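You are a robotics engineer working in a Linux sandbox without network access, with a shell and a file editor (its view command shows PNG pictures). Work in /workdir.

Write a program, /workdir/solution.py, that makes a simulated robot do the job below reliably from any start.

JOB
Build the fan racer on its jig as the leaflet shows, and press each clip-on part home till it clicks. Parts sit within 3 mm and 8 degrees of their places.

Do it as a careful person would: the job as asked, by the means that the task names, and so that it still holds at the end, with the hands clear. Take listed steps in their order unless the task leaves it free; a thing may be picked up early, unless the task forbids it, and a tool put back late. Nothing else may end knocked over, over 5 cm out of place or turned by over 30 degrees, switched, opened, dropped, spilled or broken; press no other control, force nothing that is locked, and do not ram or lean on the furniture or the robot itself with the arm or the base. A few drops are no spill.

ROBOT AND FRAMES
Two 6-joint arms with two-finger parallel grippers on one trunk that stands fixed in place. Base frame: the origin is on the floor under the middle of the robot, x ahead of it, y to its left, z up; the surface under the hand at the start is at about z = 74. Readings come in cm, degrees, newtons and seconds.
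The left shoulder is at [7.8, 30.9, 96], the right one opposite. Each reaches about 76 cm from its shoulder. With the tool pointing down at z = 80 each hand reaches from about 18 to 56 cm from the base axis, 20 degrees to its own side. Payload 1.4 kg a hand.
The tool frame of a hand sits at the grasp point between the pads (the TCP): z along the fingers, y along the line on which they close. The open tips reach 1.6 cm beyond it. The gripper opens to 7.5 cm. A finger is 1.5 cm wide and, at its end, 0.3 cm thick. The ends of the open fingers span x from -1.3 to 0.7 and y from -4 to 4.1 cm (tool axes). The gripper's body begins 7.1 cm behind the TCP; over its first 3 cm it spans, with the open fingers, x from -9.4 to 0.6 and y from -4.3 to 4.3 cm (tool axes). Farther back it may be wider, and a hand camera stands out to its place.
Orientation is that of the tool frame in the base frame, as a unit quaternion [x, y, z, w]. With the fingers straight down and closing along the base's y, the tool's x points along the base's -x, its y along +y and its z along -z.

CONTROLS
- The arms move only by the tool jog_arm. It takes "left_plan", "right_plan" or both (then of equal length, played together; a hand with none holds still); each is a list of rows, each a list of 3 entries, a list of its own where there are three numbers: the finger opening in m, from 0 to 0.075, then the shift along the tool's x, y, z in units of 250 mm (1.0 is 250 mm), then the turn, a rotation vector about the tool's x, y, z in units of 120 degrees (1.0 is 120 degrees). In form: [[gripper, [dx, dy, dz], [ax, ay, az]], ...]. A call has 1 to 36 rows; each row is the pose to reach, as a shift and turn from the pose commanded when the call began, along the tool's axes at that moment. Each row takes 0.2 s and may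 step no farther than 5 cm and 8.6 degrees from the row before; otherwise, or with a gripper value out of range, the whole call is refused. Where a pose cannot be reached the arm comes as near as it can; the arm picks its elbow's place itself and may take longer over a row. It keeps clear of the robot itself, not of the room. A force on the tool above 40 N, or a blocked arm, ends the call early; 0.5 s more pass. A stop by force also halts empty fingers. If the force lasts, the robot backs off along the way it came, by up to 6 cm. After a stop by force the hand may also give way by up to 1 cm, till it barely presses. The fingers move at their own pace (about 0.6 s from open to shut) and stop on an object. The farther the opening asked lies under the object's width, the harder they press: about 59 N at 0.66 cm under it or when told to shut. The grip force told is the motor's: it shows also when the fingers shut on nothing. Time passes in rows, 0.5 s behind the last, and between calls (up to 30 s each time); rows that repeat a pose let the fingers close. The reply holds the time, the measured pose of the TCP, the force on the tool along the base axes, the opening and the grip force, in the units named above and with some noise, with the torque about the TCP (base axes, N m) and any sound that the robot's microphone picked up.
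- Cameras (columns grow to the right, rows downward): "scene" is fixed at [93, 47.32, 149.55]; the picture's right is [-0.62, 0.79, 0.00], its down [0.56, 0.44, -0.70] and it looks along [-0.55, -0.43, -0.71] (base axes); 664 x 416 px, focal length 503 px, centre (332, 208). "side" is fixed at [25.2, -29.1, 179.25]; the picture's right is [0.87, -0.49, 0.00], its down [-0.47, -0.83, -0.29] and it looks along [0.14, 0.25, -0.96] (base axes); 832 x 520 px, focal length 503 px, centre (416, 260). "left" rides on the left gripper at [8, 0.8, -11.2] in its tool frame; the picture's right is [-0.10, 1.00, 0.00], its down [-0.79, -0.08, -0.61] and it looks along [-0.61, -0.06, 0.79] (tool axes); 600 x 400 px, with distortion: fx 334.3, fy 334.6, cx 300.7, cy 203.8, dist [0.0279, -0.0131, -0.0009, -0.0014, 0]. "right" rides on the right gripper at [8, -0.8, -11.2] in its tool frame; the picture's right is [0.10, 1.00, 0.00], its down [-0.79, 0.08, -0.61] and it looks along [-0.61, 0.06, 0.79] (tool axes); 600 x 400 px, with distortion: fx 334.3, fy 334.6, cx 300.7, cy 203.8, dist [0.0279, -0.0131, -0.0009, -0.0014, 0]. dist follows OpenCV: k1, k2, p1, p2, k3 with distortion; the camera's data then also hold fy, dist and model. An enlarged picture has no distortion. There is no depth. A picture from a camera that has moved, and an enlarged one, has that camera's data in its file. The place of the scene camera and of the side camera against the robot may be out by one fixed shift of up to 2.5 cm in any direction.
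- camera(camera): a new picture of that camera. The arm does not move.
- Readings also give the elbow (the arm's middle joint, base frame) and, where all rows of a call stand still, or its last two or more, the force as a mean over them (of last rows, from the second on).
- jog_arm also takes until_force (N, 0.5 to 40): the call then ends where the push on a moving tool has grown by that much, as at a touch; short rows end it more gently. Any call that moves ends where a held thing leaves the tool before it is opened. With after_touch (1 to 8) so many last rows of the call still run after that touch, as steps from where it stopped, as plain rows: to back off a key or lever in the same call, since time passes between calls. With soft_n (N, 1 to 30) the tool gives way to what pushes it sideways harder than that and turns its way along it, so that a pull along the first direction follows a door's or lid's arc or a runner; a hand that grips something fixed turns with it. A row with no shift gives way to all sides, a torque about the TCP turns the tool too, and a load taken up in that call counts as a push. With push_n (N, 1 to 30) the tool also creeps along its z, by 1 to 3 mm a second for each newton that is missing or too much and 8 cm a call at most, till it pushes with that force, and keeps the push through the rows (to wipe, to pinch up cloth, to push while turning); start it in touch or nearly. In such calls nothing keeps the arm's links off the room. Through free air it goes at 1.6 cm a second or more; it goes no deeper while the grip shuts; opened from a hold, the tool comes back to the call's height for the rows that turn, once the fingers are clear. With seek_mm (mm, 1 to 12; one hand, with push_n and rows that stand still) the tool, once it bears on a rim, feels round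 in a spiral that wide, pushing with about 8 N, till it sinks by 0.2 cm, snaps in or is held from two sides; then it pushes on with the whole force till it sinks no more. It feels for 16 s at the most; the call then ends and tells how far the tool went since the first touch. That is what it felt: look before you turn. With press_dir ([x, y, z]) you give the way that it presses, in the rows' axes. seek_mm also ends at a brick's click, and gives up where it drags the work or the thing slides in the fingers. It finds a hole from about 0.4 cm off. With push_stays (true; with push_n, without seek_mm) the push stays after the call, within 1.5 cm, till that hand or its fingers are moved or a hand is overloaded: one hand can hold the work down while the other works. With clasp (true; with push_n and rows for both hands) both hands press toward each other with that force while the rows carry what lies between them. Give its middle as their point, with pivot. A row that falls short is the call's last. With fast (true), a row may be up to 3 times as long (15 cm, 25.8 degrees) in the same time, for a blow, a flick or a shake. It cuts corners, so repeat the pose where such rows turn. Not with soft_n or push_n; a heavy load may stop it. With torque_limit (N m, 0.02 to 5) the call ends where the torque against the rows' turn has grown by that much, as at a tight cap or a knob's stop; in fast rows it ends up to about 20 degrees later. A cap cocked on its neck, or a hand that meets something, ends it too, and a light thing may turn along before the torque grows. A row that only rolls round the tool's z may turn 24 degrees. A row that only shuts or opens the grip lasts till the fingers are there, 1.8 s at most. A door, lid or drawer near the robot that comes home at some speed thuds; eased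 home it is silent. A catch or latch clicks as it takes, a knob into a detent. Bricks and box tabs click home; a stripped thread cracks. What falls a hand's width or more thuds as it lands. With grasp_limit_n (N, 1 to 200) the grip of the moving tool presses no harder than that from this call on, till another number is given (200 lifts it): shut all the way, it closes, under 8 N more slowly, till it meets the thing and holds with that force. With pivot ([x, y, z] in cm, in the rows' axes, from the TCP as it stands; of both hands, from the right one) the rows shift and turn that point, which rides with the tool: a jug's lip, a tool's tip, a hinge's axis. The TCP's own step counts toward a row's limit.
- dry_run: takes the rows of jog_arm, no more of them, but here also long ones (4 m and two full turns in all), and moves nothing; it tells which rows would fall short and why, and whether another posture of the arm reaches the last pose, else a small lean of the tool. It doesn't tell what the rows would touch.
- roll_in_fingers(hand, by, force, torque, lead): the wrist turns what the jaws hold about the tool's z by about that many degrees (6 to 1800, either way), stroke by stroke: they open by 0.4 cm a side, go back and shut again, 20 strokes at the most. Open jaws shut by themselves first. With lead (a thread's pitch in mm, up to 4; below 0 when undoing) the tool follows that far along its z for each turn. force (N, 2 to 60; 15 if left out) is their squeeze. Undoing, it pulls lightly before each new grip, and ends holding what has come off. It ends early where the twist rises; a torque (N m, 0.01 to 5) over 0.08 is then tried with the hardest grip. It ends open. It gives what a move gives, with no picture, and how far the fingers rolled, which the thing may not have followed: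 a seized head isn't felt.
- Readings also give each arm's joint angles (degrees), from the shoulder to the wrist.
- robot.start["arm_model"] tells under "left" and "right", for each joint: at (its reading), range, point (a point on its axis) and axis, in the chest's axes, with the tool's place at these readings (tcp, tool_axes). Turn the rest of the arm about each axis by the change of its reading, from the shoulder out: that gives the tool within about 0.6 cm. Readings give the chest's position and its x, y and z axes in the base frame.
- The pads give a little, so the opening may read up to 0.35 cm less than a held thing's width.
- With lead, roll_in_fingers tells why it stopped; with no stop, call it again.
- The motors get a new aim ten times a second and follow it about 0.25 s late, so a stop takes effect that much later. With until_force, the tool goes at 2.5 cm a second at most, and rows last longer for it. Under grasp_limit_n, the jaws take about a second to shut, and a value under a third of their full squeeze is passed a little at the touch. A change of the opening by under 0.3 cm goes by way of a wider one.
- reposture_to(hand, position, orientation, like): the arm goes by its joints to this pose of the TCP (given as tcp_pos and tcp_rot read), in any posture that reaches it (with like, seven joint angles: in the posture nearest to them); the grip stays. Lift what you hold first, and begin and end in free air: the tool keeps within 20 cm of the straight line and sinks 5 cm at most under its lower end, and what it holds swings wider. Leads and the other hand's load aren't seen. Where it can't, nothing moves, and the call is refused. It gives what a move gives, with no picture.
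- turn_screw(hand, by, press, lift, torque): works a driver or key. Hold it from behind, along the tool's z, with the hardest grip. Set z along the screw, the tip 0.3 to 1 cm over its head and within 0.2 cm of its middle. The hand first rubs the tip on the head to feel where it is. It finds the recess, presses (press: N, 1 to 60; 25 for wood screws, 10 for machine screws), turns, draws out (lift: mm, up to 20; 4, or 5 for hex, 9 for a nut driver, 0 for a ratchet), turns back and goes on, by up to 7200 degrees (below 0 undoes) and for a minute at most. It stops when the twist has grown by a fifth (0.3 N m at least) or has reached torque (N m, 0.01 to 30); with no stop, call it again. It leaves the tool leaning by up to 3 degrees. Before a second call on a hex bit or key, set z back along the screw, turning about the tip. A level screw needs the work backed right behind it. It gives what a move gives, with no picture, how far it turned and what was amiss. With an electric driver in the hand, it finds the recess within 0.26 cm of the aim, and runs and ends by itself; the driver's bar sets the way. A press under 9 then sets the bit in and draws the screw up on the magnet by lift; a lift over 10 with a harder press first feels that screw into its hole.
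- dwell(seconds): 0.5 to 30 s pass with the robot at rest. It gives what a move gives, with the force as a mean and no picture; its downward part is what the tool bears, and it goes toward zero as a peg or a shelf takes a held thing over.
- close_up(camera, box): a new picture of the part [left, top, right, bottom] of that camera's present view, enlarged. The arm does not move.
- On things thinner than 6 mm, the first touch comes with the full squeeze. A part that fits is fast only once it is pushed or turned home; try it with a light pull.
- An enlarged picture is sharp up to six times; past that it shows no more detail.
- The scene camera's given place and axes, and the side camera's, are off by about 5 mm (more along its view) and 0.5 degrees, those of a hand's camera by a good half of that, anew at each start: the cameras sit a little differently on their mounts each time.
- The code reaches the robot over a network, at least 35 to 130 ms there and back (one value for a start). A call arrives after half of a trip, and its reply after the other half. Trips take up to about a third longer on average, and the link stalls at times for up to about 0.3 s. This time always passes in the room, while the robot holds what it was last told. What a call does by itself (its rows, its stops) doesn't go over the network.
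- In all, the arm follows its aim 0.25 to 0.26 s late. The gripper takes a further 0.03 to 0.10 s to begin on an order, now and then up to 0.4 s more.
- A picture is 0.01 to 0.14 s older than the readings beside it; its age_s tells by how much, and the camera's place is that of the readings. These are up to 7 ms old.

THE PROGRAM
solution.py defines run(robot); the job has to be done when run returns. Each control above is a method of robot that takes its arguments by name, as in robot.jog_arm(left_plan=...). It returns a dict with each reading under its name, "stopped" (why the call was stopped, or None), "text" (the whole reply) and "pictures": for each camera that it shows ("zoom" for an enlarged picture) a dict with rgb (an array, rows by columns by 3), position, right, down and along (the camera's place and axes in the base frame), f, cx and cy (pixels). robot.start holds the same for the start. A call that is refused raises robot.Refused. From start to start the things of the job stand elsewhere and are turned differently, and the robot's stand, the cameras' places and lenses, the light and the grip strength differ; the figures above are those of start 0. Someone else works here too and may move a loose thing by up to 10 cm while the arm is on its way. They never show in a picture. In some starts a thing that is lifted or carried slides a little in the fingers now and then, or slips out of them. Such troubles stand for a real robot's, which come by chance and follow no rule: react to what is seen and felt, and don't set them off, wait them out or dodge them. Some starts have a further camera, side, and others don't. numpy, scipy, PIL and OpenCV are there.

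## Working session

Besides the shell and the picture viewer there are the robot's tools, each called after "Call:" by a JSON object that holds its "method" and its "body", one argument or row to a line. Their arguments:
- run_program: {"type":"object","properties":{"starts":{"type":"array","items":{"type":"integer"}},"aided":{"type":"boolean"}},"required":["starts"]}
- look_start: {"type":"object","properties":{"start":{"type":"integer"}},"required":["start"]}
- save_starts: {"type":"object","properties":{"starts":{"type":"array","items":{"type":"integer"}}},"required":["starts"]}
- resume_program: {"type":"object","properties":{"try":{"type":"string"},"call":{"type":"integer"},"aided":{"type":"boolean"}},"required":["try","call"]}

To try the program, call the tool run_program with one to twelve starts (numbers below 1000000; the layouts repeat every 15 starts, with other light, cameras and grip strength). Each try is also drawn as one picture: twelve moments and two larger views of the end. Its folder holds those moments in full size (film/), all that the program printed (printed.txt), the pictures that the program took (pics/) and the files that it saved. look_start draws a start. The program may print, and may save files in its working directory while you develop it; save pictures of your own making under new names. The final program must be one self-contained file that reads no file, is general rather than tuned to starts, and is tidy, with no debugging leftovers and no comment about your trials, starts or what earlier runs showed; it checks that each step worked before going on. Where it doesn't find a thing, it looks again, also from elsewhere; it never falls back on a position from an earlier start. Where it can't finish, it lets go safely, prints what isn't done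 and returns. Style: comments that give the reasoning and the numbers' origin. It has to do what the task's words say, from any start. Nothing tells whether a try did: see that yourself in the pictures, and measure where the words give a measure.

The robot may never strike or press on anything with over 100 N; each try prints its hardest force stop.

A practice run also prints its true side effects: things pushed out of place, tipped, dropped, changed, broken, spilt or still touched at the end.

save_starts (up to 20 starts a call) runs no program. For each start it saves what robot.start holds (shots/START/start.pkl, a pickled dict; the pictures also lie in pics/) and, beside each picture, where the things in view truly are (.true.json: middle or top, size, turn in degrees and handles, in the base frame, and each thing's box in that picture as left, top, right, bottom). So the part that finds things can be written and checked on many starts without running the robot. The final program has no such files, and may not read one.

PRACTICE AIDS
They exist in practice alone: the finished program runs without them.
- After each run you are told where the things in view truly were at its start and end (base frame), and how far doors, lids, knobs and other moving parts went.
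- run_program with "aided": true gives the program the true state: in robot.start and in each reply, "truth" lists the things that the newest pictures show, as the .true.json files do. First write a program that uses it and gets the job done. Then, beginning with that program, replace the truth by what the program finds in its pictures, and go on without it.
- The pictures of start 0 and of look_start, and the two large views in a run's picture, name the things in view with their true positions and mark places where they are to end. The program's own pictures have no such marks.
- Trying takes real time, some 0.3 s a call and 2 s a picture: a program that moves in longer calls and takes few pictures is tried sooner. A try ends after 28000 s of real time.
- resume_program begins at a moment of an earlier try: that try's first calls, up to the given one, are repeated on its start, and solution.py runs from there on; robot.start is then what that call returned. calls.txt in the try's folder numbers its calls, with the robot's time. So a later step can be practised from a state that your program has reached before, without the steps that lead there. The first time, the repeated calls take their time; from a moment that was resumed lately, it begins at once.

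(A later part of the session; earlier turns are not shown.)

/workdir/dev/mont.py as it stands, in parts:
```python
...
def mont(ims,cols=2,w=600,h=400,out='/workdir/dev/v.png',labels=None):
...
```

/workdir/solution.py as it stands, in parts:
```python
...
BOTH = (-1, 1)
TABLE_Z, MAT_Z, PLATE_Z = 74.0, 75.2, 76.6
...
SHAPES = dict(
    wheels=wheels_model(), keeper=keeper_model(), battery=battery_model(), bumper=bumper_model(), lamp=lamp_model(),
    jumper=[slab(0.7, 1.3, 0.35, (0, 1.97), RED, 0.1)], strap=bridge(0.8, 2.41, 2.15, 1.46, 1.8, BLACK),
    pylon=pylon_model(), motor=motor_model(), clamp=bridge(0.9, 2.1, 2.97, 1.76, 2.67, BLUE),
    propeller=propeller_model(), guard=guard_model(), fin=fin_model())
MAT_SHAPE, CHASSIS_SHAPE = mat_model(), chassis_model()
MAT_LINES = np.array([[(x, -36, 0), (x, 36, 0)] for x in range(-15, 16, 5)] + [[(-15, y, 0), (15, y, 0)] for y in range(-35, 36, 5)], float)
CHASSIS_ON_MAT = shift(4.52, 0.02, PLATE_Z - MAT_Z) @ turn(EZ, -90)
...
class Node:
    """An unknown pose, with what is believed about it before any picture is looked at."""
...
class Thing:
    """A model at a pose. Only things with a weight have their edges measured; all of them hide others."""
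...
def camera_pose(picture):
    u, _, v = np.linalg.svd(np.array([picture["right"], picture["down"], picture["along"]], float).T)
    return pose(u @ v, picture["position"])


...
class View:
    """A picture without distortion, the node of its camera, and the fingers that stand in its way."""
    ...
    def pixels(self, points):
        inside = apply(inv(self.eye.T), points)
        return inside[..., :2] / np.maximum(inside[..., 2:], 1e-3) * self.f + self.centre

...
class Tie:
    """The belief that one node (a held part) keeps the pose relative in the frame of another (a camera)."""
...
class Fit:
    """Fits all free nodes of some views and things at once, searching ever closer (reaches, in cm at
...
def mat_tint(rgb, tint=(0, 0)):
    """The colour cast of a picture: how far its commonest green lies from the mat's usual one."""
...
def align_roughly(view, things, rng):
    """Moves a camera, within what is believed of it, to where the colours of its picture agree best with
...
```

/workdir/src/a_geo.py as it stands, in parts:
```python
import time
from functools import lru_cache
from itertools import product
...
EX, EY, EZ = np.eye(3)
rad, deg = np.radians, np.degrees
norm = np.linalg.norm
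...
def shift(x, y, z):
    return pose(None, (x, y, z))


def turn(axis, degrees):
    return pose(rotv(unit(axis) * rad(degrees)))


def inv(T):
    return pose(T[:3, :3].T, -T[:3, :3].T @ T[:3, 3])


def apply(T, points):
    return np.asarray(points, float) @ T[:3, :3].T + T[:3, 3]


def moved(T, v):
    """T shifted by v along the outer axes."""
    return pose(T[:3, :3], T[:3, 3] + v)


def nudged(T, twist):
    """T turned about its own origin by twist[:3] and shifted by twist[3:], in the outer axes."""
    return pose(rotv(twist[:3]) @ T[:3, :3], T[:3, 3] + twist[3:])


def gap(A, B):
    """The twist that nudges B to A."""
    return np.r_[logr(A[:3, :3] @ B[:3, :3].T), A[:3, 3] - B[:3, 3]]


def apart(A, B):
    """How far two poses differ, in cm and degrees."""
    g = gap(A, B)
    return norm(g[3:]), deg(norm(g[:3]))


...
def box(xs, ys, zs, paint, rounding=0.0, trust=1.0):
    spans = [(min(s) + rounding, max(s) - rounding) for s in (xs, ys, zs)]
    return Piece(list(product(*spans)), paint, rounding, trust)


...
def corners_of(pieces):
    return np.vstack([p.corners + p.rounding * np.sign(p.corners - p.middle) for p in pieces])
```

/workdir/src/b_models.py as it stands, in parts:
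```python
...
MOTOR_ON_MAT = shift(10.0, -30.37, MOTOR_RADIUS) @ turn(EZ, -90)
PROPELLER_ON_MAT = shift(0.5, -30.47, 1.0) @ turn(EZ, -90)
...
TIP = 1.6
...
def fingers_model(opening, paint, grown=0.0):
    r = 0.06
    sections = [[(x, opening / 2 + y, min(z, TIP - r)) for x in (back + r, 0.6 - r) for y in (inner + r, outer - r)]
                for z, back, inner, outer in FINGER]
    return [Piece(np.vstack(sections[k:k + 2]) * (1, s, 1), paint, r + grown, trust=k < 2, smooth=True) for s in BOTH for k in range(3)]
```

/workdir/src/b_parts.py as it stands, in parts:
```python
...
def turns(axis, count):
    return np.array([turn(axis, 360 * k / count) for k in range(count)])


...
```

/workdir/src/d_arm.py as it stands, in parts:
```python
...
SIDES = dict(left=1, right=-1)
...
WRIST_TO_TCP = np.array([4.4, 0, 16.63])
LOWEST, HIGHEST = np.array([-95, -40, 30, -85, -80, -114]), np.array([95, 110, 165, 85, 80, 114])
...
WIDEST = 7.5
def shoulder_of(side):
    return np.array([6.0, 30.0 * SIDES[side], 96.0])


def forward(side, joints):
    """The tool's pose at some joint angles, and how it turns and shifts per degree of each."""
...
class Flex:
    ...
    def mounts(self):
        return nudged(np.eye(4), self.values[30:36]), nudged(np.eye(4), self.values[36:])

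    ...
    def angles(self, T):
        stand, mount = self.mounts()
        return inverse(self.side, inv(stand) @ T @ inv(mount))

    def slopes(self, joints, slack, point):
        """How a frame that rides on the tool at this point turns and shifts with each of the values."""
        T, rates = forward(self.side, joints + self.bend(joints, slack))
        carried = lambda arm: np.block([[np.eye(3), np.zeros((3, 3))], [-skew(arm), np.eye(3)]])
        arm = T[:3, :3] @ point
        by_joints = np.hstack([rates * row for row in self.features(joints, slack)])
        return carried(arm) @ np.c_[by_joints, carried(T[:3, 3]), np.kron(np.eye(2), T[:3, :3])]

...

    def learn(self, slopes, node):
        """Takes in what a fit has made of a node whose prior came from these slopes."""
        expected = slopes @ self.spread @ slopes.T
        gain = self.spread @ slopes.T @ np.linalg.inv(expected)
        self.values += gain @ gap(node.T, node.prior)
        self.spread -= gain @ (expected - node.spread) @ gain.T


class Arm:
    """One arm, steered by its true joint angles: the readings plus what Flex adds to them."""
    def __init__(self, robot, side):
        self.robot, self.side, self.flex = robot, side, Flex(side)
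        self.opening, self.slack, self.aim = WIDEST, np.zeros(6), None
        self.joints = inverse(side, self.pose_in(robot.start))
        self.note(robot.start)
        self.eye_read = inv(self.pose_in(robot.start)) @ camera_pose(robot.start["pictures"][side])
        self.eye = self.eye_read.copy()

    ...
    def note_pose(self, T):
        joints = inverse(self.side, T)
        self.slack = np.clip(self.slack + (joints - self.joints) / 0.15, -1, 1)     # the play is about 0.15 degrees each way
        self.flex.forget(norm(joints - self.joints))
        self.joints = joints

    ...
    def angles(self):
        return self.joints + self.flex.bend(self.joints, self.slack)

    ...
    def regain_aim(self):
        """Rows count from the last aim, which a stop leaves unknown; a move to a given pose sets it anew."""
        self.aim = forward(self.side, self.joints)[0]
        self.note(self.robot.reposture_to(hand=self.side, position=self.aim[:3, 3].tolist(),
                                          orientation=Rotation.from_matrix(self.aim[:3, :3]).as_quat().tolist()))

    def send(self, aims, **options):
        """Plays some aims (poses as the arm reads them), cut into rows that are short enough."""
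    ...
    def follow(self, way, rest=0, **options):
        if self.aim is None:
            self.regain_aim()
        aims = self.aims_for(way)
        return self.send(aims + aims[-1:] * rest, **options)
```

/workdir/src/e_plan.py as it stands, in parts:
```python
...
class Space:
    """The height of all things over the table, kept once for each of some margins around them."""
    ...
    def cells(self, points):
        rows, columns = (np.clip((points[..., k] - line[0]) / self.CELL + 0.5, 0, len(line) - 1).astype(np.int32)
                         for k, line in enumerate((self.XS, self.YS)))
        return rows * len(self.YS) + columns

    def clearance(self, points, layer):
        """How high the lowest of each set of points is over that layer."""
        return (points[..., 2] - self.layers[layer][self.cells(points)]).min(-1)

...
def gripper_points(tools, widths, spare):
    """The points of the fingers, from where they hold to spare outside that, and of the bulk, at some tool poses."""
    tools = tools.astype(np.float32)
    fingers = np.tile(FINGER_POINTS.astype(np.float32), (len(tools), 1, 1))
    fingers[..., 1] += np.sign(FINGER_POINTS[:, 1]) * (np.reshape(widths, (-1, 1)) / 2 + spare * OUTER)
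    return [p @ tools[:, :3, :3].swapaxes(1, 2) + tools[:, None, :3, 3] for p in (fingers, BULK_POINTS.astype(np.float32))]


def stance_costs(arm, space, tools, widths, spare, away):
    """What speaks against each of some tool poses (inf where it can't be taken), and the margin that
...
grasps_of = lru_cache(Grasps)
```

```bash
cd /workdir && cat >> src/e_plan.py <<'E'


class Route:
    """The ways of one part to its seat. Where no grasp suits both the place where it lies and the seat,
    it is set down on the mat in between, turned or righted, and taken anew by either hand."""
    DETOUR = 4.0

    def __init__(self, arms, space, mat, part, seat):
        self.arms, self.space, self.mat, self.part, self.seat = arms, space, mat, part, seat
        self.kind, self.grasps = KINDS[part.kind], grasps_of(part.kind)
        g = self.grasps
        self.taking = {arm: self.stances(arm, part.node.T[None], g.tool, g.width, True)[0][0] + g.weakness for arm in arms}
        self.seating = {arm: self.seat_costs(arm, g.tool, g.width, g.touch) + g.weakness for arm in arms}
        self.few = np.unique(np.concatenate([g.best(g.weakness, 1)] + [g.best(c, 2) for c in (*self.taking.values(), *self.seating.values())]))

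    def stances(self, arm, poses, tools, widths, taking):
        """For each pose of the part and each grasp: the cost, the part's best look-alike pose and the fingers' margin."""
        alike = poses[:, None] @ self.kind.alike
        world = (alike[:, :, None] @ tools).reshape(-1, 4, 4)
        shape = (*alike.shape[:2], len(tools))
        costs, room = (a.reshape(shape) for a in stance_costs(arm, self.space, world, np.broadcast_to(widths, shape).ravel(),
                                                              0.3 if taking else 0.15, -4 * world[:, :3, 2] if taking else 3 * EZ))
        best = costs.argmin(1)[:, None]
        return np.take_along_axis(costs, best, 1)[:, 0], best[:, 0], np.take_along_axis(room, best, 1)[:, 0]

    def seat_costs(self, arm, tools, widths, touches):
        """A part that is held off its middle tends to tip as it is pressed."""
        levers = norm(touches[:, :2], axis=1) * (0.6 if len(self.kind.presses) else 0.2)
        return self.stances(arm, self.seat[None], tools, widths, False)[0][0] + levers

    def spots(self):
        """Some well spread places on the mat with room around them, as near as may be to both arms."""
        space, size = self.space, norm(corners_of(self.part.pieces)[:, :2], axis=1).max()
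        free = cv2.distanceTransform((np.abs(space.top - MAT_Z) < 0.1).astype(np.uint8), cv2.DIST_L2, 5).ravel() * space.CELL
        places = apply(self.mat, [(x, y, 0) for x in np.arange(-12, 13) for y in np.arange(-33, 34)])
        room = free[space.cells(places)] - size
        merit = np.where(room > 0.8, np.minimum(room, 3.5) - 0.1 * np.abs(places[:, 0] - 40) - 0.05 * np.abs(places[:, 1]), -np.inf)
        found = []
        while len(found) < 6 and np.isfinite(merit.max()):
            found.append(places[merit.argmax()])
            merit[norm(places - found[-1], axis=1) < 7] = -np.inf
        return found

    @cached_property
    def rests(self):
        """Poses to let the part go in, what is risked by that, and the cost of going on from there."""
        poses, risks, corners = [], [], corners_of(self.part.pieces)
        leans = [np.eye(4)]
        if self.part.node.T[2, 2] < 0.7:      # it may be let go leaning a little, and then falls upright
            leans += [turn(axis, 13 * s) for axis in (EX, EY) for s in BOTH]
        yaws = turns(EZ, 12)[:max(12 // len(self.kind.alike), 1)]
        for spot, yaw, lean in product(self.spots(), yaws, leans):
            poses.append([shift(*spot) @ yaw @ shift(0, 0, -apply(L, corners)[:, 2].min()) @ L for L in (lean, np.eye(4))])
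            risks.append(self.DETOUR + 2 * (lean is not leans[0]))
        (let_go, lying), g = np.reshape(poses, (-1, 2, 4, 4)).swapaxes(0, 1), self.grasps
        few = (g.tool[self.few], g.width[self.few])
        taking = {arm: self.stances(arm, lying[::len(leans)], *few, True)[0].repeat(len(leans), 0) + g.weakness[self.few] for arm in self.arms}
        putting = {arm: self.stances(arm, let_go, *few, False)[0] for arm in self.arms}
        onward = {arm: self.seating[arm][self.few] for arm in self.arms}
        for _ in range(2):
            values = np.min([(taking[arm] + onward[arm]).min(1) for arm in self.arms], 0) + risks
            onward = {arm: np.minimum(onward[arm], (putting[arm] + values[:, None]).min(0, initial=np.inf)) for arm in self.arms}
        return let_go, values, onward

    def start(self, arms=None):
        """The best way to take the part up: the arm, the grasp's number and the cost of the whole way."""
        totals = {arm: self.taking[arm] + self.seating[arm] for arm in arms or self.arms}
        least = min(self.taking[arm].min() for arm in totals) + min(c.min() for c in self.seating.values())
        if not min(c.min() for c in totals.values()) < least + self.DETOUR + 2:
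            for arm, total in totals.items():
                total[self.few] = np.minimum(total[self.few], self.taking[arm][self.few] + self.rests[2][arm])
        arm = min(totals, key=lambda a: totals[a].min())
        return arm, totals[arm].argmin(), totals[arm].min()

    def goal(self, arm, tool, width, touch, weakness):
        """Where to bring the part when it is held so: its pose there, whether that is the seat, and the fingers' margin."""
        direct = self.seat_costs(arm, tool[None], width, touch[None])[0] + weakness
        poses, seated = self.seat[None], True
        if not direct < min(c.min() for c in self.seating.values()) + self.DETOUR + 3:
            let_go, values, _ = self.rests
            costs = self.stances(arm, let_go, tool[None], width, False)[0][:, 0] + np.minimum(values, 100)
            if costs.min(initial=np.inf) + 1 < direct:
                poses, seated = let_go[[costs.argmin()]], False
        cost, alike, room = (a.item() for a in self.stances(arm, poses, tool[None], width, False))
        return (poses[0] @ self.kind.alike[alike], seated, room) if np.isfinite(cost) else None
E
sed -i 's/^from functools import lru_cache/from functools import cached_property, lru_cache/' src/a_geo.py
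python3 - <<'E'
s=open('/workdir/src/d_arm.py').read()
s=s.replace('''    def learn(self''','''    def unsettle(self, degrees):
        self.spread[24:30, 24:30] += np.diag((self.rest / self.rest[0] * degrees) ** 2)

    def learn(self''')
s+='''
    def line_to(self, goal, step):
        """The true angles along the straight line to a pose, in steps that shrink toward its end."""
        start = self.tool
        twist = gap(goal, start)
        length, left = max(norm(twist[3:]), deg(norm(twist[:3])) / 3, 1e-6), [0.0]
        while left[0] + 1.5 * min(step, 0.25 + 0.7 * left[0]) < length:
            left.insert(0, left[0] + min(step, 0.25 + 0.7 * left[0]))
        return list(self.flex.angles(np.array([nudged(start, twist * (1 - d / length)) for d in left])))

    def move(self, goal, step=2.5, **options):
        return self.follow(self.line_to(goal, step), **options)

    def settle(self, goal, back, within, point=(0, 0, TIP), tries=6):
        """Comes to a pose from the direction back, till a point on the tool is within so many cm of its
        place across that direction. The joints stick and slip, so each arrival differs by about a
        millimetre; coming anew leaves them all leaning the way on."""
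        lead = np.zeros(3)
        for attempt in range(tries + 1):
            miss = apply(goal, point) - apply(self.tool, point)
            along = miss @ back
            off = norm(miss - along * back)
            if attempt == tries or (off < within * (1 + 0.12 * attempt) and abs(along) < 0.15):
                return off
            lead += miss * (0.4 if attempt else 0)
            self.follow(self.flex.angles(np.array([moved(goal, lead + back * d) for d in (0.5, 0.5, 0.25, 0)])))

    def grip(self, opening, **options):
        """Sets the fingers and waits for them."""
        self.opening = float(np.clip(opening, 0, WIDEST))
        if self.aim is None:
            self.regain_aim()
        return self.send([self.aim], **options)
'''
open('/workdir/src/d_arm.py','w').write(s)
E
cat > src/g_bench.py <<'E'

# ---------------------------------------------------------------------------------------------
# The bench: what is where, and how the hands look and move about on it.
# ---------------------------------------------------------------------------------------------
class Trouble(Exception):
    """A step didn't work; the part has to be looked for again."""


class Part(Thing):
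    def __init__(self, kind, T):
        super().__init__(SHAPES[kind], T, 0)
        self.kind, self.seated = kind, False
        corners = corners_of(self.pieces)
        self.middle = (corners.min(0) + corners.max(0)) / 2
        self.radius = norm(corners - self.middle, axis=1).max()
        self.hull = corners[ConvexHull(corners).vertices]

    @property
    def centre(self):
        return apply(self.node.T, self.middle)


def tool_axes(heading, tilt, roll=0):
    """The tool pointing down, leant outward by tilt along a heading, and rolled."""
    return turn(EZ, heading) @ turn(EY, 180 - tilt) @ turn(EZ, roll)


def hand_model(opening):
    """What the hand hides from its own camera."""
    return fingers_model(opening, HIDDEN, 0.1) + [box((-9.4, 0.7), (-4.8, 4.8), (-11, -6.9), HIDDEN, trust=0)]


class Bench:
    def __init__(self, robot):
        self.robot, self.arms = robot, [Arm(robot, side) for side in SIDES]
        self.rng, self.tints, self.parts = np.random.default_rng(0), {}, []
        self.held = self.hold = None

    def lay_out(self, mat):
        self.mat, self.car = mat, mat @ CHASSIS_ON_MAT
        self.fixed = [Thing(MAT_SHAPE, mat, lines=MAT_LINES), Thing(CHASSIS_SHAPE, self.car)]

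    def space(self, without=None):
        solids = [(t.pieces, t.node.T) for t in self.fixed + self.parts if t not in (without, self.held)]
        farthest = apply(without.node.T, without.hull)[:, 0].max() if without else 0
        return Space(solids, self.mat, max(self.mat[0, 3] + 19, farthest + 1))

    # ---- looking

    def picture(self, camera, view=None, point=None, radius=0):
        """A camera's whole picture, or the part of a view of it that lies within radius of a point."""
        height, width = self.robot.start["pictures"][camera]["rgb"].shape[:2]
        size = np.array([width, height])
        middle, half = size / 2, size / 2
        if view is not None:
            half = half * np.clip(radius * view.f / norm(point - view.eye.T[:3, 3]) / half[1], 1 / 6, 1)
            middle = np.clip(view.pixels(point), half, size - half)
        return self.robot.close_up(camera=camera, box=[int(v) for v in np.r_[middle - half, middle + half]])["pictures"]["zoom"]

    def hand_view(self, arm):
        """A picture of a hand's camera, with the camera placed on the mat; None if the mat isn't made out."""
        picture = self.picture(arm.side)
        arm.note_pose(camera_pose(picture) @ inv(arm.eye_read))
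        arm.flex.unsettle(0.04)
        self.tints[arm.side] = mat_tint(picture["rgb"], self.tints.get(arm.side, (0, 0)))
        view = View(picture, None, self.tints[arm.side], (hand_model(arm.width), inv(arm.eye)))
        for again in range(3):
            view.slopes = arm.flex.slopes(arm.joints, arm.slack, arm.eye[:3, 3])
            view.eye = Node(arm.tool @ arm.eye, spread=view.slopes @ arm.flex.spread @ view.slopes.T)
            if self.held:
                self.held.node = Node(view.eye.T @ self.hold)
            at_point = arm.flex.slopes(arm.joints, arm.slack, 6 * EZ)[3:]
            doubt, things = np.sqrt(np.trace(at_point @ arm.flex.spread @ at_point.T)), self.fixed + self.parts
            if doubt > 0.7 or again:
                align_roughly(view, things, self.rng)
            fit = Fit([view], things, (1.2, 0.7, 0.4, 0.2) if doubt > 0.3 or again else (0.5, 0.25))
            if self.locked(fit):
                return view
            arm.flex.unsettle(0.3)
        return None

    def locked(self, fit):
        """Whether the mat's lines or the chassis were found where they belong. A fit that has gone astray gets under 0.1."""
        (lines, line_count), (edges, edge_count) = fit.support(printed=True), fit.support(self.fixed[1])
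        return (lines > 0.2 and line_count > 15) or (edges > 0.25 and edge_count > 30)

    def look(self, arm, part=None, belief=None):
        """Learns where the hand is, and measures a part in a closer picture: a loose one from a belief (a
        node), the held one from the spread of its pose in the hand. Returns how well the part's edges fit."""
        view = self.hand_view(arm)
        if view is None:
            raise Trouble(f"the {arm.side} camera doesn't make out the mat")
        support = 1.0
        if part:
            tie, weight = None, part.weight
            if part is self.held:
                part.node = Node(view.eye.T @ self.hold, 100, 100)
                tie = Tie(view.eye, part.node, self.hold, belief)
            else:
                part.node = belief
            closer = View(self.picture(arm.side, view, part.centre, part.radius + 0.8), view.eye, view.tint[:2], view.hand)
            part.weight, things = 1.0, self.fixed + self.parts
            fit = Fit([view, closer], things, (0.4, 0.2, 0.1, 0.06), tie)
            support, part.weight = fit.support(part)[0], weight
            self.watch(fit, [view, closer], part)
            if tie:
                self.hold = inv(view.eye.T) @ part.node.T
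            part.node = Node(part.node.T)
        else:
            self.watch(Fit([view], self.fixed + self.parts, (0.12,)), [view], None)
        arm.flex.learn(view.slopes, view.eye)
        self.view = view
        return support

    def watch(self, fit, views, part):
        pass

    def calibrate(self, arm):
        """Looks at the chassis from two postures, and finds the open fingers in the picture, which tells how
        the camera sits on its mount."""
        side = SIDES[arm.side]
        for ahead, tilt, roll in ((-6, 12, 0), (-5, 28, 25 * side)):
            self.travel(arm, moved(tool_axes(-10 * side, tilt, roll), self.car[:3, 3] + (ahead - tilt / 6, 8 * side, 13)))
            self.look(arm)
        view = View(self.picture(arm.side), Node(self.view.eye.T), self.tints[arm.side])
        fingers = Thing(fingers_model(arm.width, BLACK), Node(view.eye.T @ inv(arm.eye), 0.25, 0.3))
        fit = Fit([view], self.fixed + self.parts + [fingers], (0.6, 0.35, 0.2, 0.1, 0.06), spacing=4)
        self.watch(fit, [view], fingers)
        if fit.support(fingers)[0] > 0.3:
            before, arm.eye = arm.eye, inv(fingers.node.T) @ view.eye.T
            arm.flex.values[36:] = gap(arm.flex.mounts()[1] @ before @ inv(arm.eye), np.eye(4))
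        return fit.support(fingers)[0]

    # ---- moving

    def travel(self, arm, goal, space=None):
        """Swings an arm to a pose by its joints, drawn up and in as far as it takes to pass 2 cm clear of everything."""
        space, start, end = space or self.space(), arm.angles, arm.flex.angles(goal)
        load = apply(arm.eye @ self.hold, self.held.hull) if self.held else np.zeros((0, 3))
        ramp, best = np.linspace(0, 1, 40)[:, None], None
        for up, fold in ((0, 0), (4, 3), (8, 4), (8, 12), (14, 8), (14, 20), (22, 15), (22, 30), (32, 30), (32, 50)):
            raised = [np.clip(a + (0, -up, fold, (up - fold) / 2, 0, 0), np.minimum(LOWEST, a), np.maximum(HIGHEST, a)) for a in (start, end)]
            corners = [start, *raised, end]
            way = np.vstack([a + (b - a) * ramp[::step] for a, b, step in zip(corners, corners[1:], (3, 1, 3))])
            tools = arm.flex.tool(way)
            carried = load @ tools[:, :3, :3].swapaxes(1, 2) + tools[:, None, :3, 3]
            points = np.concatenate([*gripper_points(tools, np.full(len(tools), max(arm.opening, arm.width)), 0), carried], 1)
            steps = np.array([apart(a, b) for a, b in zip(tools, tools[1:])])
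            rows = np.r_[0, np.cumsum((steps / (4.2, 7.4)).max(1) + 1e-9)]
            wide, near = space.clearance(points, 6), space.clearance(points, 4)
            wanted = np.minimum(np.minimum(wide[0] + rows, wide[-1] + rows[-1] - rows), 1.0)
            wrists = tools[:, :3, 3] - tools[:, :3, :3] @ WRIST_TO_TCP - shoulder_of(arm.side)
            short = max((wanted - wide).max(), 3 * (min(near[0], near[-1], 0.5) - near).max(), 17 - norm(wrists[:, :2], axis=1).min())
            if best is None or short < best[0]:
                best = short, way, rows
            if short < 0.2:
                break
        _, way, rows = best
        marks = np.r_[np.linspace(0, max(rows[-1] - 0.4, 0), int(rows[-1]) + 2)[1:], rows[-1]]
        self.check(arm.follow(np.array([np.interp(marks, rows, joint) for joint in way.T]).T, rest=1))

    def check(self, reply):
        if reply["stopped"]:
            raise Trouble(f"the arm was stopped: {reply['stopped']}")

    def park(self, arm):
        side = SIDES[arm.side]
        goal = moved(tool_axes(30 * side, 10), (29, 44 * side, 101))
        if norm(arm.tool[:3, 3] - goal[:3, 3]) > 8:
            self.travel(arm, goal)
E
cat > src/h_job.py <<'E'

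# ---------------------------------------------------------------------------------------------
# The job
# ---------------------------------------------------------------------------------------------
def spread_of(degrees, cm, axes=np.eye(3)):
    both = np.kron(np.eye(2), axes)
    return both @ np.diag(np.r_[rad(np.ones(3) * degrees), np.ones(3) * cm] ** 2) @ both.T


class Job(Bench):
    def lying(self, part, cm, degrees):
        """The belief that a part lies about where it was seen; if that is flat, it has the height of what is under it."""
        T = part.node.T
        lowest = apply(T, part.hull)[:, 2].min()
        flat = np.abs(T[2, :3]).max() > 0.998 and min(abs(lowest - MAT_Z), abs(lowest - TABLE_Z)) < 0.15
        return Node(T, spread=spread_of((0.3, 0.3, degrees), (cm, cm, 0.02)) if flat else spread_of(degrees, cm))

    def take(self, part, route):
        arm, number, cost = route.start()
        if not np.isfinite(cost):
            raise Trouble("no grasp is within reach")
        g = route.grasps
        tool, width = g.tool[number], g.width[number]
        _, alike, room = (a.item() for a in route.stances(arm, part.node.T[None], tool[None], width, True))
        part.node = Node(part.node.T @ route.kind.alike[alike])
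        print(f"take {part.kind} {arm.side} cost {cost:.1f} w {width:.2f} room {room} weak {g.weakness[number]:.1f} tilt {deg(np.arccos(-(part.node.T @ tool)[2, 2])):.0f}")
        for other in self.arms:
            if other is not arm:
                self.park(other)
        stance = lambda back: part.node.T @ tool @ shift(0, 0, -back)
        arm.opening = min(width + 2 * (0.3 + max(room - 0.2, 0)), WIDEST)
        self.travel(arm, stance(6.5))
        s1 = self.look(arm, part, self.lying(part, 0.3, 5))
        self.check(arm.move(stance(2.5)))
        s2 = self.look(arm, part, self.lying(part, 0.15, 2))
        self.check(arm.move(stance(0), 1.0))
        off = arm.settle(stance(0), -stance(0)[:3, 2], 0.12)
        self.check(arm.grip(width - 0.8))
        arm.flex.unsettle(0.1)
        T = part.node.T
        s3 = self.look(arm, part, Node(T, spread=spread_of(2.5, (0.12, 0.12, 0.05))))
        self.held, self.hold = part, inv(self.view.eye.T) @ part.node.T
        print(f"  sup {s1:.2f} {s2:.2f} {s3:.2f} off {off:.2f} width {arm.width} F {arm.reply[arm.side + '_grasp_force']} moved", np.round(apart(T, part.node.T), 2), "in hand", self.show(gap(tool, inv(arm.eye @ self.hold))))
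        if abs(arm.width - width + 0.15) > 0.45:
            raise Trouble("missed")
        self.check(arm.move(moved(arm.tool, 4 * EZ)))
        return arm, number

    def show(self, g):
        return "%.1f,%.1f,%.1f° %.2f,%.2f,%.2f" % (*deg(g[:3]), *g[3:])

    def look_held(self, arm):
        before = self.hold
        support = self.look(arm, self.held, spread_of(1.0, 0.06))
        return support, apart(before, self.hold)

    def bring(self, arm, goal, lead):
        part = self.held
        stance = lambda up: moved(goal, up * EZ) @ inv(arm.eye @ self.hold)
        self.travel(arm, stance(4.0))
        s1 = self.look_held(arm)
        self.check(arm.move(stance(lead + 0.5)))
        s2 = self.look_held(arm)
        foot = (arm.eye @ self.hold)[:3, 3]
        self.check(arm.move(stance(lead + 0.25)))
        for _ in range(3):
            off = arm.settle(stance(lead + 0.25), EZ, 0.06, foot)
            self.look_held(arm)
            miss = gap(part.node.T, goal)
            print(f"  over: off {off:.2f} seen", self.show(miss))
            if norm(miss[3:5]) < 0.1:
                break
        print("  held", np.round([s1[0], *s1[1], s2[0], *s2[1]], 2))

    def let_go(self, arm, width, room):
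        part = self.held
        part.node, self.held = Node(arm.tool @ arm.eye @ self.hold), None
        arm.grip(width + 2 * (0.15 + max(room - 0.2, 0)))
        self.check(arm.move(arm.tool @ shift(0, 0, -5)))

    def set_down(self, arm, goal, width, room):
        part = self.held
        stance = lambda up: moved(goal, up * EZ) @ inv(arm.eye @ self.hold)
        self.travel(arm, stance(3.5))
        self.look_held(arm)
        self.check(arm.move(stance(-0.1), 1.0))
        self.let_go(arm, width, room)
        part.node = Node(moved(goal, 0 * EZ))
        s = self.look(arm, part, self.lying(part, 0.3, 5))
        print(f"  set down {s:.2f}", self.show(gap(part.node.T, goal)))
E
cat > dev/dbg.py <<'E'

import pickle,traceback,re
np.set_printoptions(suppress=True,precision=2,linewidth=170)
def draw(view,fit,part=None):
    im=np.ascontiguousarray(np.clip(view.rgb[...,::-1],0,255).astype(np.uint8))
    for m in (fit.marks if fit else []):
        if m.view is view:
            px=view.pixels(apply(m.thing.node.T,m.points))
            for p,a in zip(px,m.agreed):
                c=(0,255,0) if a>.4 else (0,255,255) if a>.1 else (0,0,255)
                cv2.circle(im,tuple(int(v) for v in np.round((p-.5)*8)),5,c,-1,cv2.LINE_AA,3)
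    return np.ascontiguousarray(im[::-1,::-1]) if view.hand is not None else im
SHOT=[0]
def _watch(self,fit,views,part):
    SHOT[0]+=1
    for k,v in enumerate(views): cv2.imwrite(f'w{SHOT[0]:03d}_{k}.jpg',draw(v,fit),[cv2.IMWRITE_JPEG_QUALITY,88])
Bench.watch=_watch
def extra(r):
    return ' | '.join(l for l in r['text'].split('\n') if not re.match(r'(left|right)[_ ]|chest|time',l))
def kindof(name): return 'wheels' if 'wheel' in name else name.split()[-1]
def seed(job,robot):
    seen={}
    for t in robot.start['truth']: seen[t['name'],tuple(np.round(t['centre']))]=t
    g=[t for t in seen.values() if t['name']=='fan guard'][0]['centre']; M=shift(g[0]+.48,g[1]+21.98,75.2); job.lay_out(M)
    for t in seen.values():
        k=kindof(t['name']); c=corners_of(SHAPES[k]); mid=(c.min(0)+c.max(0))/2
        T=shift(*t['centre'])@turn(EZ,t['yaw'])@shift(*-mid)
        if k!='wheels' and t['tilt']==0: T[2,3]=t['foot_top_z'][0]
        if k=='motor': T=M@MOTOR_ON_MAT
        if k=='propeller': T=M@PROPELLER_ON_MAT
        p=Part(k,T); p.flat=t['tilt']==0 or k=='motor'; job.parts.append(p)
E
cat > dev/x2.py <<'E'

def press(job,arm,goal,mode):
    part=job.held; down=(arm.aim[:3,:3].T@(arm.flex.tool(arm.angles)[:3,:3]@forward(arm.side,arm.joints)[0][:3,:3].T).T@-EZ)
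    t0=arm.reply['time']; p0=arm.tool
    r=arm.send([arm.aim]*3,push_n=20,seek_mm=4,press_dir=down.tolist()); arm.aim=None
    print('  PRESS',round(r['time']-t0,1),'s',job.show(gap(arm.tool,p0)),arm.force,arm.width,r['stopped'],extra(r))
    arm.flex.unsettle(.2)
    s=job.look(arm,part,spread_of(3,.2)); print('  after',round(s,2),job.show(gap(part.node.T,goal)),'shot',SHOT[0])
def run(robot):
    job=Job(robot); seed(job,robot)
    for arm in job.arms[::-1]: job.park(arm)
    for arm in job.arms:
        s=job.calibrate(arm); print('cal',round(s,2),job.show(gap(arm.eye,arm.eye_read)),arm.flex.values[:6],arm.reply['time'])
        if arm is job.arms[0]: job.park(arm)
    for kind,S in STEPS[:8]:
        if kind=='wheels' and S[0,3]>0 and 0: continue
        cands=[p for p in job.parts if p.kind==kind and not p.seated and p.flat]
        if not cands: continue
        part=cands[0]; seat=job.car@S
        try:
            for hop in range(3):
                route=Route(job.arms,job.space(part),job.mat,part,seat)
                arm,n=job.take(part,route); g=route.grasps
                goal,final,room=route.goal(arm,inv(arm.eye@job.hold),g.width[n],g.touch[n],g.weakness[n])
                if final: break
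                job.set_down(arm,goal,g.width[n],room)
            job.bring(arm,goal,KINDS[kind].lead)
            press(job,arm,goal,0)
            job.let_go(arm,g.width[n],room); part.seated=True
            s=job.look(arm,part,Node(part.node.T,.2,3)); print('  END',kind,round(s,2),job.show(gap(part.node.T,goal)),'t',arm.reply['time'],'shot',SHOT[0])
        except Trouble as e:
            print('TROUBLE',e,SHOT[0]); job.held=None; arm=job.arms[0] if job.arms[0].reply['time']>job.arms[1].reply['time'] else job.arms[1]
            arm.grip(arm.width+1); arm.move(moved(arm.tool,6*EZ))
E
cat > dev/mk.sh <<'E'
#!/bin/sh
cd /workdir; cat src/*.py "$@" > solution.py; python3 -m py_compile solution.py
E
chmod +x dev/mk.sh; dev/mk.sh dev/dbg.py dev/x2.py; ls src
```

```text
a_geo.py
b_models.py
b_parts.py
c_fit.py
d_arm.py
e_plan.py
g_bench.py
h_job.py
```

Call:
{"method": "run_program", "body": {
  "starts": [12],
  "aided": true
}}

```text
start 12: the program ran to its end; ended at 367 s after 287 calls; force stops 0; side effects: none; picture: runs/012_start12/film.png
truly, at the start (base frame, cm): racer wheel set middle [58.1, 8.5, 77.1], turned 33.0 degrees; racer wheel set middle [36.0, 9.2, 77.1], turned 142.0 degrees; racer battery middle [28.9, -14.3, 75.9], turned -37.0 degrees; racer motor middle [55.5, -25.8, 76.6], turned -180.0 degrees; axle keeper middle [45.7, 40.7, 75.9], turned 5.0 degrees; axle keeper middle [31.1, 37.2, 75.9], turned 23.0 degrees; bumper middle [27.6, 28.4, 75.0], turned 8.0 degrees; marker lamp middle [60.4, 34.1, 76.1], turned -69.0 degrees; marker lamp middle [57.5, 22.3, 76.1], turned 158.0 degrees; battery strap middle [41.0, 21.3, 76.3], turned 66.0 degrees; power jumper middle [48.5, -33.6, 75.0], turned -53.0 degrees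; motor pylon middle [60.8, -28.8, 77.2], turned 103.0 degrees; motor clamp middle [39.7, -24.4, 76.7], turned -140.0 degrees; pink propeller middle [46.2, -25.0, 76.7], turned -90.0 degrees; fan guard middle [45.0, -17.0, 79.4], turned -90.0 degrees; tail fin middle [38.4, -31.0, 78.9], turned 16.0 degrees
truly, at the end (base frame, cm): racer wheel set middle [50.2, 14.0, 77.2], turned 90.0 degrees; racer wheel set middle [50.1, 3.0, 77.2], turned 89.0 degrees; racer battery middle [28.8, -14.3, 75.8], turned -37.0 degrees; racer motor middle [55.5, -25.8, 76.6], turned -180.0 degrees; axle keeper middle [50.1, 14.0, 77.4], turned -90.0 degrees; axle keeper middle [50.0, 3.0, 77.4], turned 89.0 degrees; bumper middle [50.1, 17.4, 77.6], turned -90.0 degrees; marker lamp middle [60.4, 34.1, 76.1], turned -70.0 degrees; marker lamp middle [57.5, 22.3, 76.1], turned 158.0 degrees; battery strap middle [50.0, 9.5, 77.7], turned -90.0 degrees; power jumper middle [50.0, 5.7, 77.6], turned 90.0 degrees; motor pylon middle [60.8, -28.8, 77.2], turned 103.0 degrees; motor clamp middle [39.7, -24.4, 76.7], turned -141.0 degrees; pink propeller middle [46.2, -25.0, 76.7], turned -90.0 degrees; fan guard middle [45.0, -17.0, 79.4], turned -90.0 degrees; tail fin middle [38.5, -31.0, 78.9], turned 16.0 degrees
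ain, or is held from two sides; the commanded pose is now the measured one
  after 0.69 0.5,-0.0,0.3° 0.02,0.02,0.02 shot 39
  END keeper 0.71 0.0,-0.2,-0.4° 0.03,0.01,-0.05 t 218.7 shot 40
take jumper right cost 8.6 w 2.60 room 0.5 weak 2.8 tilt 36
  sup 0.79 0.73 0.58 off 0.15 width 2.49 F 56.6 moved [0.17 2.31] in hand -0.2,2.2,-0.8° 0.11,0.00,0.00
  over: off 0.08 seen -0.5,0.3,-0.3° -0.03,-0.01,0.65
  held [0.52 0.04 0.75 0.49 0.03 0.16]
  PRESS 4.3 s 0.2,0.0,-0.1° -0.07,0.01,-0.59 [ 2.5 -0.1  0.7] 2.46 stopped in row 3 (right hand): it sank and bears again, or is held from two sides; the commanded pose is now the measured one the right tool went since the first touch: [0.03, -0.01, -0.07] | heard: snap | stopped in row 3 (right hand): it sank and bears again, or is held from two sides; the commanded pose is now the measured one
  after 0.27 0.5,0.6,-0.3° 0.03,-0.01,0.03 shot 47
  END jumper 0.72 0.0,0.1,-0.1° -0.04,0.02,-0.02 t 268.7 shot 48
take strap left cost 3.4 w 4.82 room 0.5 weak 1.4 tilt 0
  sup 0.45 0.59 0.51 off 0.03 width 4.8 F 58.1 moved [0.03 0.5 ] in hand 0.3,0.2,0.1° -0.04,0.00,0.11
  over: off 0.08 seen 0.3,0.3,0.4° -0.04,0.06,1.06
  held [0.78 0.03 0.4  0.73 0.01 0.1 ]
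  PRESS 4.0 s -0.1,-0.1,0.1° 0.03,-0.04,-0.94 [-0.2 -0.1 -1. ] 4.8 stopped in row 3 (left hand): it sank and bears again, or is held from two sides; the commanded pose is now the measured one the left tool went since the first touch: [-0.03, 0.01, 0.01] | heard: snap | stopped in row 3 (left hand): it sank and bears again, or is held from two sides; the commanded pose is now the measured one
  after 0.63 0.5,1.0,-0.1° 0.01,-0.02,-0.01 shot 55
  END strap 0.61 -0.1,0.5,0.1° -0.01,0.00,0.03 t 318.8 shot 56
take bumper left cost 5.3 w 5.78 room 0.5 weak 2.6 tilt 6
  sup 0.73 0.71 0.55 off 0.13 width 5.67 F 57.3 moved [0.1  1.08] in hand 0.2,1.7,0.1° -0.07,-0.00,-0.54
  over: off 0.08 seen 0.1,0.1,0.1° 0.08,0.02,1.23
  held [0.61 0.03 0.41 0.6  0.01 0.29]
  PRESS 3.9 s -0.0,0.7,0.1° 0.00,-0.01,-1.13 [ 1.2  0.4 -0.3] 5.67 stopped in row 3 (left hand): it sank and bears again, or is held from two sides; the commanded pose is now the measured one the left tool went since the first touch: [-0.05, 0.01, -0.04] | heard: snap | stopped in row 3 (left hand): it sank and bears again, or is held from two sides; the commanded pose is now the measured one
  after 0.59 0.2,1.6,-0.4° 0.03,-0.01,0.09 shot 63
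  END bumper 0.65 -0.8,0.6,0.1° 0.04,0.00,0.07 t 366.4 shot 64
```

```bash
cd /workdir && cut -c1-330 runs/012_start12/printed.txt | head -48; ls runs/012_start12 | head -8; cat > dev/w.py <<'E'
import sys,glob,cv2
sys.path.insert(0,'/workdir/dev'); from mont import mont
a=sys.argv[1:]; d=glob.glob(f'/workdir/runs/{a[0]}*')[0]; cols,w=int(a[1]),int(a[2]); ims=[]
for x in a[3:]:
    n,k=(x.split('.')+['1'])[:2]; f=glob.glob(f'{d}/**/w{int(n):03d}_{k}.jpg',recursive=True) or glob.glob(f'{d}/**/w{int(n):03d}_0.jpg',recursive=True)
    ims.append(cv2.imread(f[0]))
mont(ims,cols,w,w*2//3,labels=a[3:])
E
python3 dev/w.py 012 3 600 3 9 12.0 12 38 46 47 64.0 64
```

```text
cal 0.61 -0.1,0.3,0.2° -0.44,-0.09,0.74 [ 0.68  0.88  0.36  2.63 -0.44  2.  ] 12.8
cal 0.61 -0.1,0.3,0.0° -0.20,-0.22,0.51 [ 0.17  0.88 -1.08 -1.15 -0.39 -3.25] 22.5
take wheels left cost 6.5 w 3.72 room 0.5 weak 2.8 tilt 18
  sup 0.49 0.42 0.45 off 0.09 width 3.66 F 57.5 moved [0.32 1.53] in hand 0.5,0.6,-0.9° 0.01,0.10,-0.06
  over: off 0.07 seen 0.2,-0.5,0.0° -0.01,-0.02,0.87
  held [0.49 0.05 0.74 0.43 0.04 0.36]
  PRESS 18.9 s 0.6,-2.9,0.1° 0.27,-0.23,-1.26 [-2.1  0.8  8.6] 3.66 None the left tool went since the first touch: [0.0, -0.03, -0.1]
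  after 0.46 -0.1,-3.5,0.3° 0.34,-0.07,-0.06 shot 13
  END wheels 0.52 0.3,-0.4,0.1° -0.00,-0.03,0.02 t 80.6 shot 14
take wheels left cost 6.4 w 3.72 room 0.5 weak 2.8 tilt 12
  sup 0.47 0.47 0.46 off 0.06 width 3.66 F 57.2 moved [0.11 0.3 ] in hand 0.1,0.1,0.1° 0.02,0.03,0.08
  over: off 0.05 seen 0.1,-0.2,-0.1° 0.16,0.11,0.88
  over: off 0.06 seen -0.1,0.2,0.1° 0.03,-0.14,0.98
  over: off 0.05 seen 0.4,0.2,-0.2° 0.04,0.03,0.97
  held [0.55 0.01 0.3  0.52 0.04 0.79]
  PRESS 19.5 s 0.2,-1.6,0.0° 0.28,-0.27,-1.41 [-3.1  3.1  9.5] 3.66 None the left tool went since the first touch: [0.06, -0.01, -0.14]
  after 0.52 0.9,-2.3,0.0° 0.30,-0.07,-0.12 shot 23
  END wheels 0.51 3.6,-0.5,0.0° 0.05,-0.05,0.03 t 142.9 shot 24
take keeper left cost 5.1 w 2.79 room 0.5 weak 2.3 tilt 0
  sup 0.78 0.74 0.78 off 0.13 width 2.7 F 57.9 moved [0.12 0.63] in hand 0.0,-0.2,-0.1° 0.01,-0.13,0.03
  over: off 0.20 seen 0.4,0.4,-0.1° -0.03,0.05,0.62
  held [0.8  0.08 0.19 0.68 0.03 0.8 ]
  PRESS 3.6 s -0.2,-0.4,0.1° 0.03,-0.04,-0.74 [-0.9  1.6  3. ] 2.7 stopped in row 3 (left hand): it sank and bears again, or is held from two sides; the commanded pose is now the measured one the left tool went since the first touch: [-0.05, 0.01, -0.04] | heard: snap | stopped in row 3 (left hand): it sank and bears again, or i
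  after 0.47 0.2,0.3,0.1° 0.01,0.00,-0.01 shot 31
  END keeper 0.55 0.6,0.7,0.2° -0.02,0.02,0.01 t 182.5 shot 32
take keeper left cost 4.3 w 2.79 room 0.5 weak 1.7 tilt 12
  sup 0.79 0.76 0.71 off 0.15 width 2.7 F 57.0 moved [0.18 0.89] in hand 0.8,0.8,0.5° 0.01,0.14,0.08
  over: off 0.06 seen -0.2,0.2,0.1° -0.04,-0.03,1.16
  held [0.62 0.03 0.17 0.54 0.06 0.63]
  PRESS 3.9 s 0.6,-0.4,0.1° 0.07,0.08,-1.09 [-0.3  0.5  1.7] 2.7 stopped in row 3 (left hand): it sank and bears again, or is held from two sides; the commanded pose is now the measured one the left tool went since the first touch: [-0.05, 0.05, -0.02] | stopped in row 3 (left hand): it sank and bears again, or is held from two 
  after 0.69 0.5,-0.0,0.3° 0.02,0.02,0.02 shot 39
  END keeper 0.71 0.0,-0.2,-0.4° 0.03,0.01,-0.05 t 218.7 shot 40
take jumper right cost 8.6 w 2.60 room 0.5 weak 2.8 tilt 36
  sup 0.79 0.73 0.58 off 0.15 width 2.49 F 56.6 moved [0.17 2.31] in hand -0.2,2.2,-0.8° 0.11,0.00,0.00
  over: off 0.08 seen -0.5,0.3,-0.3° -0.03,-0.01,0.65
  held [0.52 0.04 0.75 0.49 0.03 0.16]
  PRESS 4.3 s 0.2,0.0,-0.1° -0.07,0.01,-0.59 [ 2.5 -0.1  0.7] 2.46 stopped in row 3 (right hand): it sank and bears again, or is held from two sides; the commanded pose is now the measured one the right tool went since the first touch: [0.03, -0.01, -0.07] | heard: snap | stopped in row 3 (right hand): it sank and bears again, o
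  after 0.27 0.5,0.6,-0.3° 0.03,-0.01,0.03 shot 47
  END jumper 0.72 0.0,0.1,-0.1° -0.04,0.02,-0.02 t 268.7 shot 48
take strap left cost 3.4 w 4.82 room 0.5 weak 1.4 tilt 0
  sup 0.45 0.59 0.51 off 0.03 width 4.8 F 58.1 moved [0.03 0.5 ] in hand 0.3,0.2,0.1° -0.04,0.00,0.11
  over: off 0.08 seen 0.3,0.3,0.4° -0.04,0.06,1.06
  held [0.78 0.03 0.4  0.73 0.01 0.1 ]
  PRESS 4.0 s -0.1,-0.1,0.1° 0.03,-0.04,-0.94 [-0.2 -0.1 -1. ] 4.8 stopped in row 3 (left hand): it sank and bears again, or is held from two sides; the commanded pose is now the measured one the left tool went since the first touch: [-0.03, 0.01, 0.01] | heard: snap | stopped in row 3 (left hand): it sank and bears again, or is
  after 0.63 0.5,1.0,-0.1° 0.01,-0.02,-0.01 shot 55
  END strap 0.61 -0.1,0.5,0.1° -0.01,0.00,0.03 t 318.8 shot 56
take bumper left cost 5.3 w 5.78 room 0.5 weak 2.6 tilt 6
  sup 0.73 0.71 0.55 off 0.13 width 5.67 F 57.3 moved [0.1  1.08] in hand 0.2,1.7,0.1° -0.07,-0.00,-0.54
calls.txt
film
film.png
pics
printed.txt
solution.py
w001_0.jpg
w002_0.jpg
```

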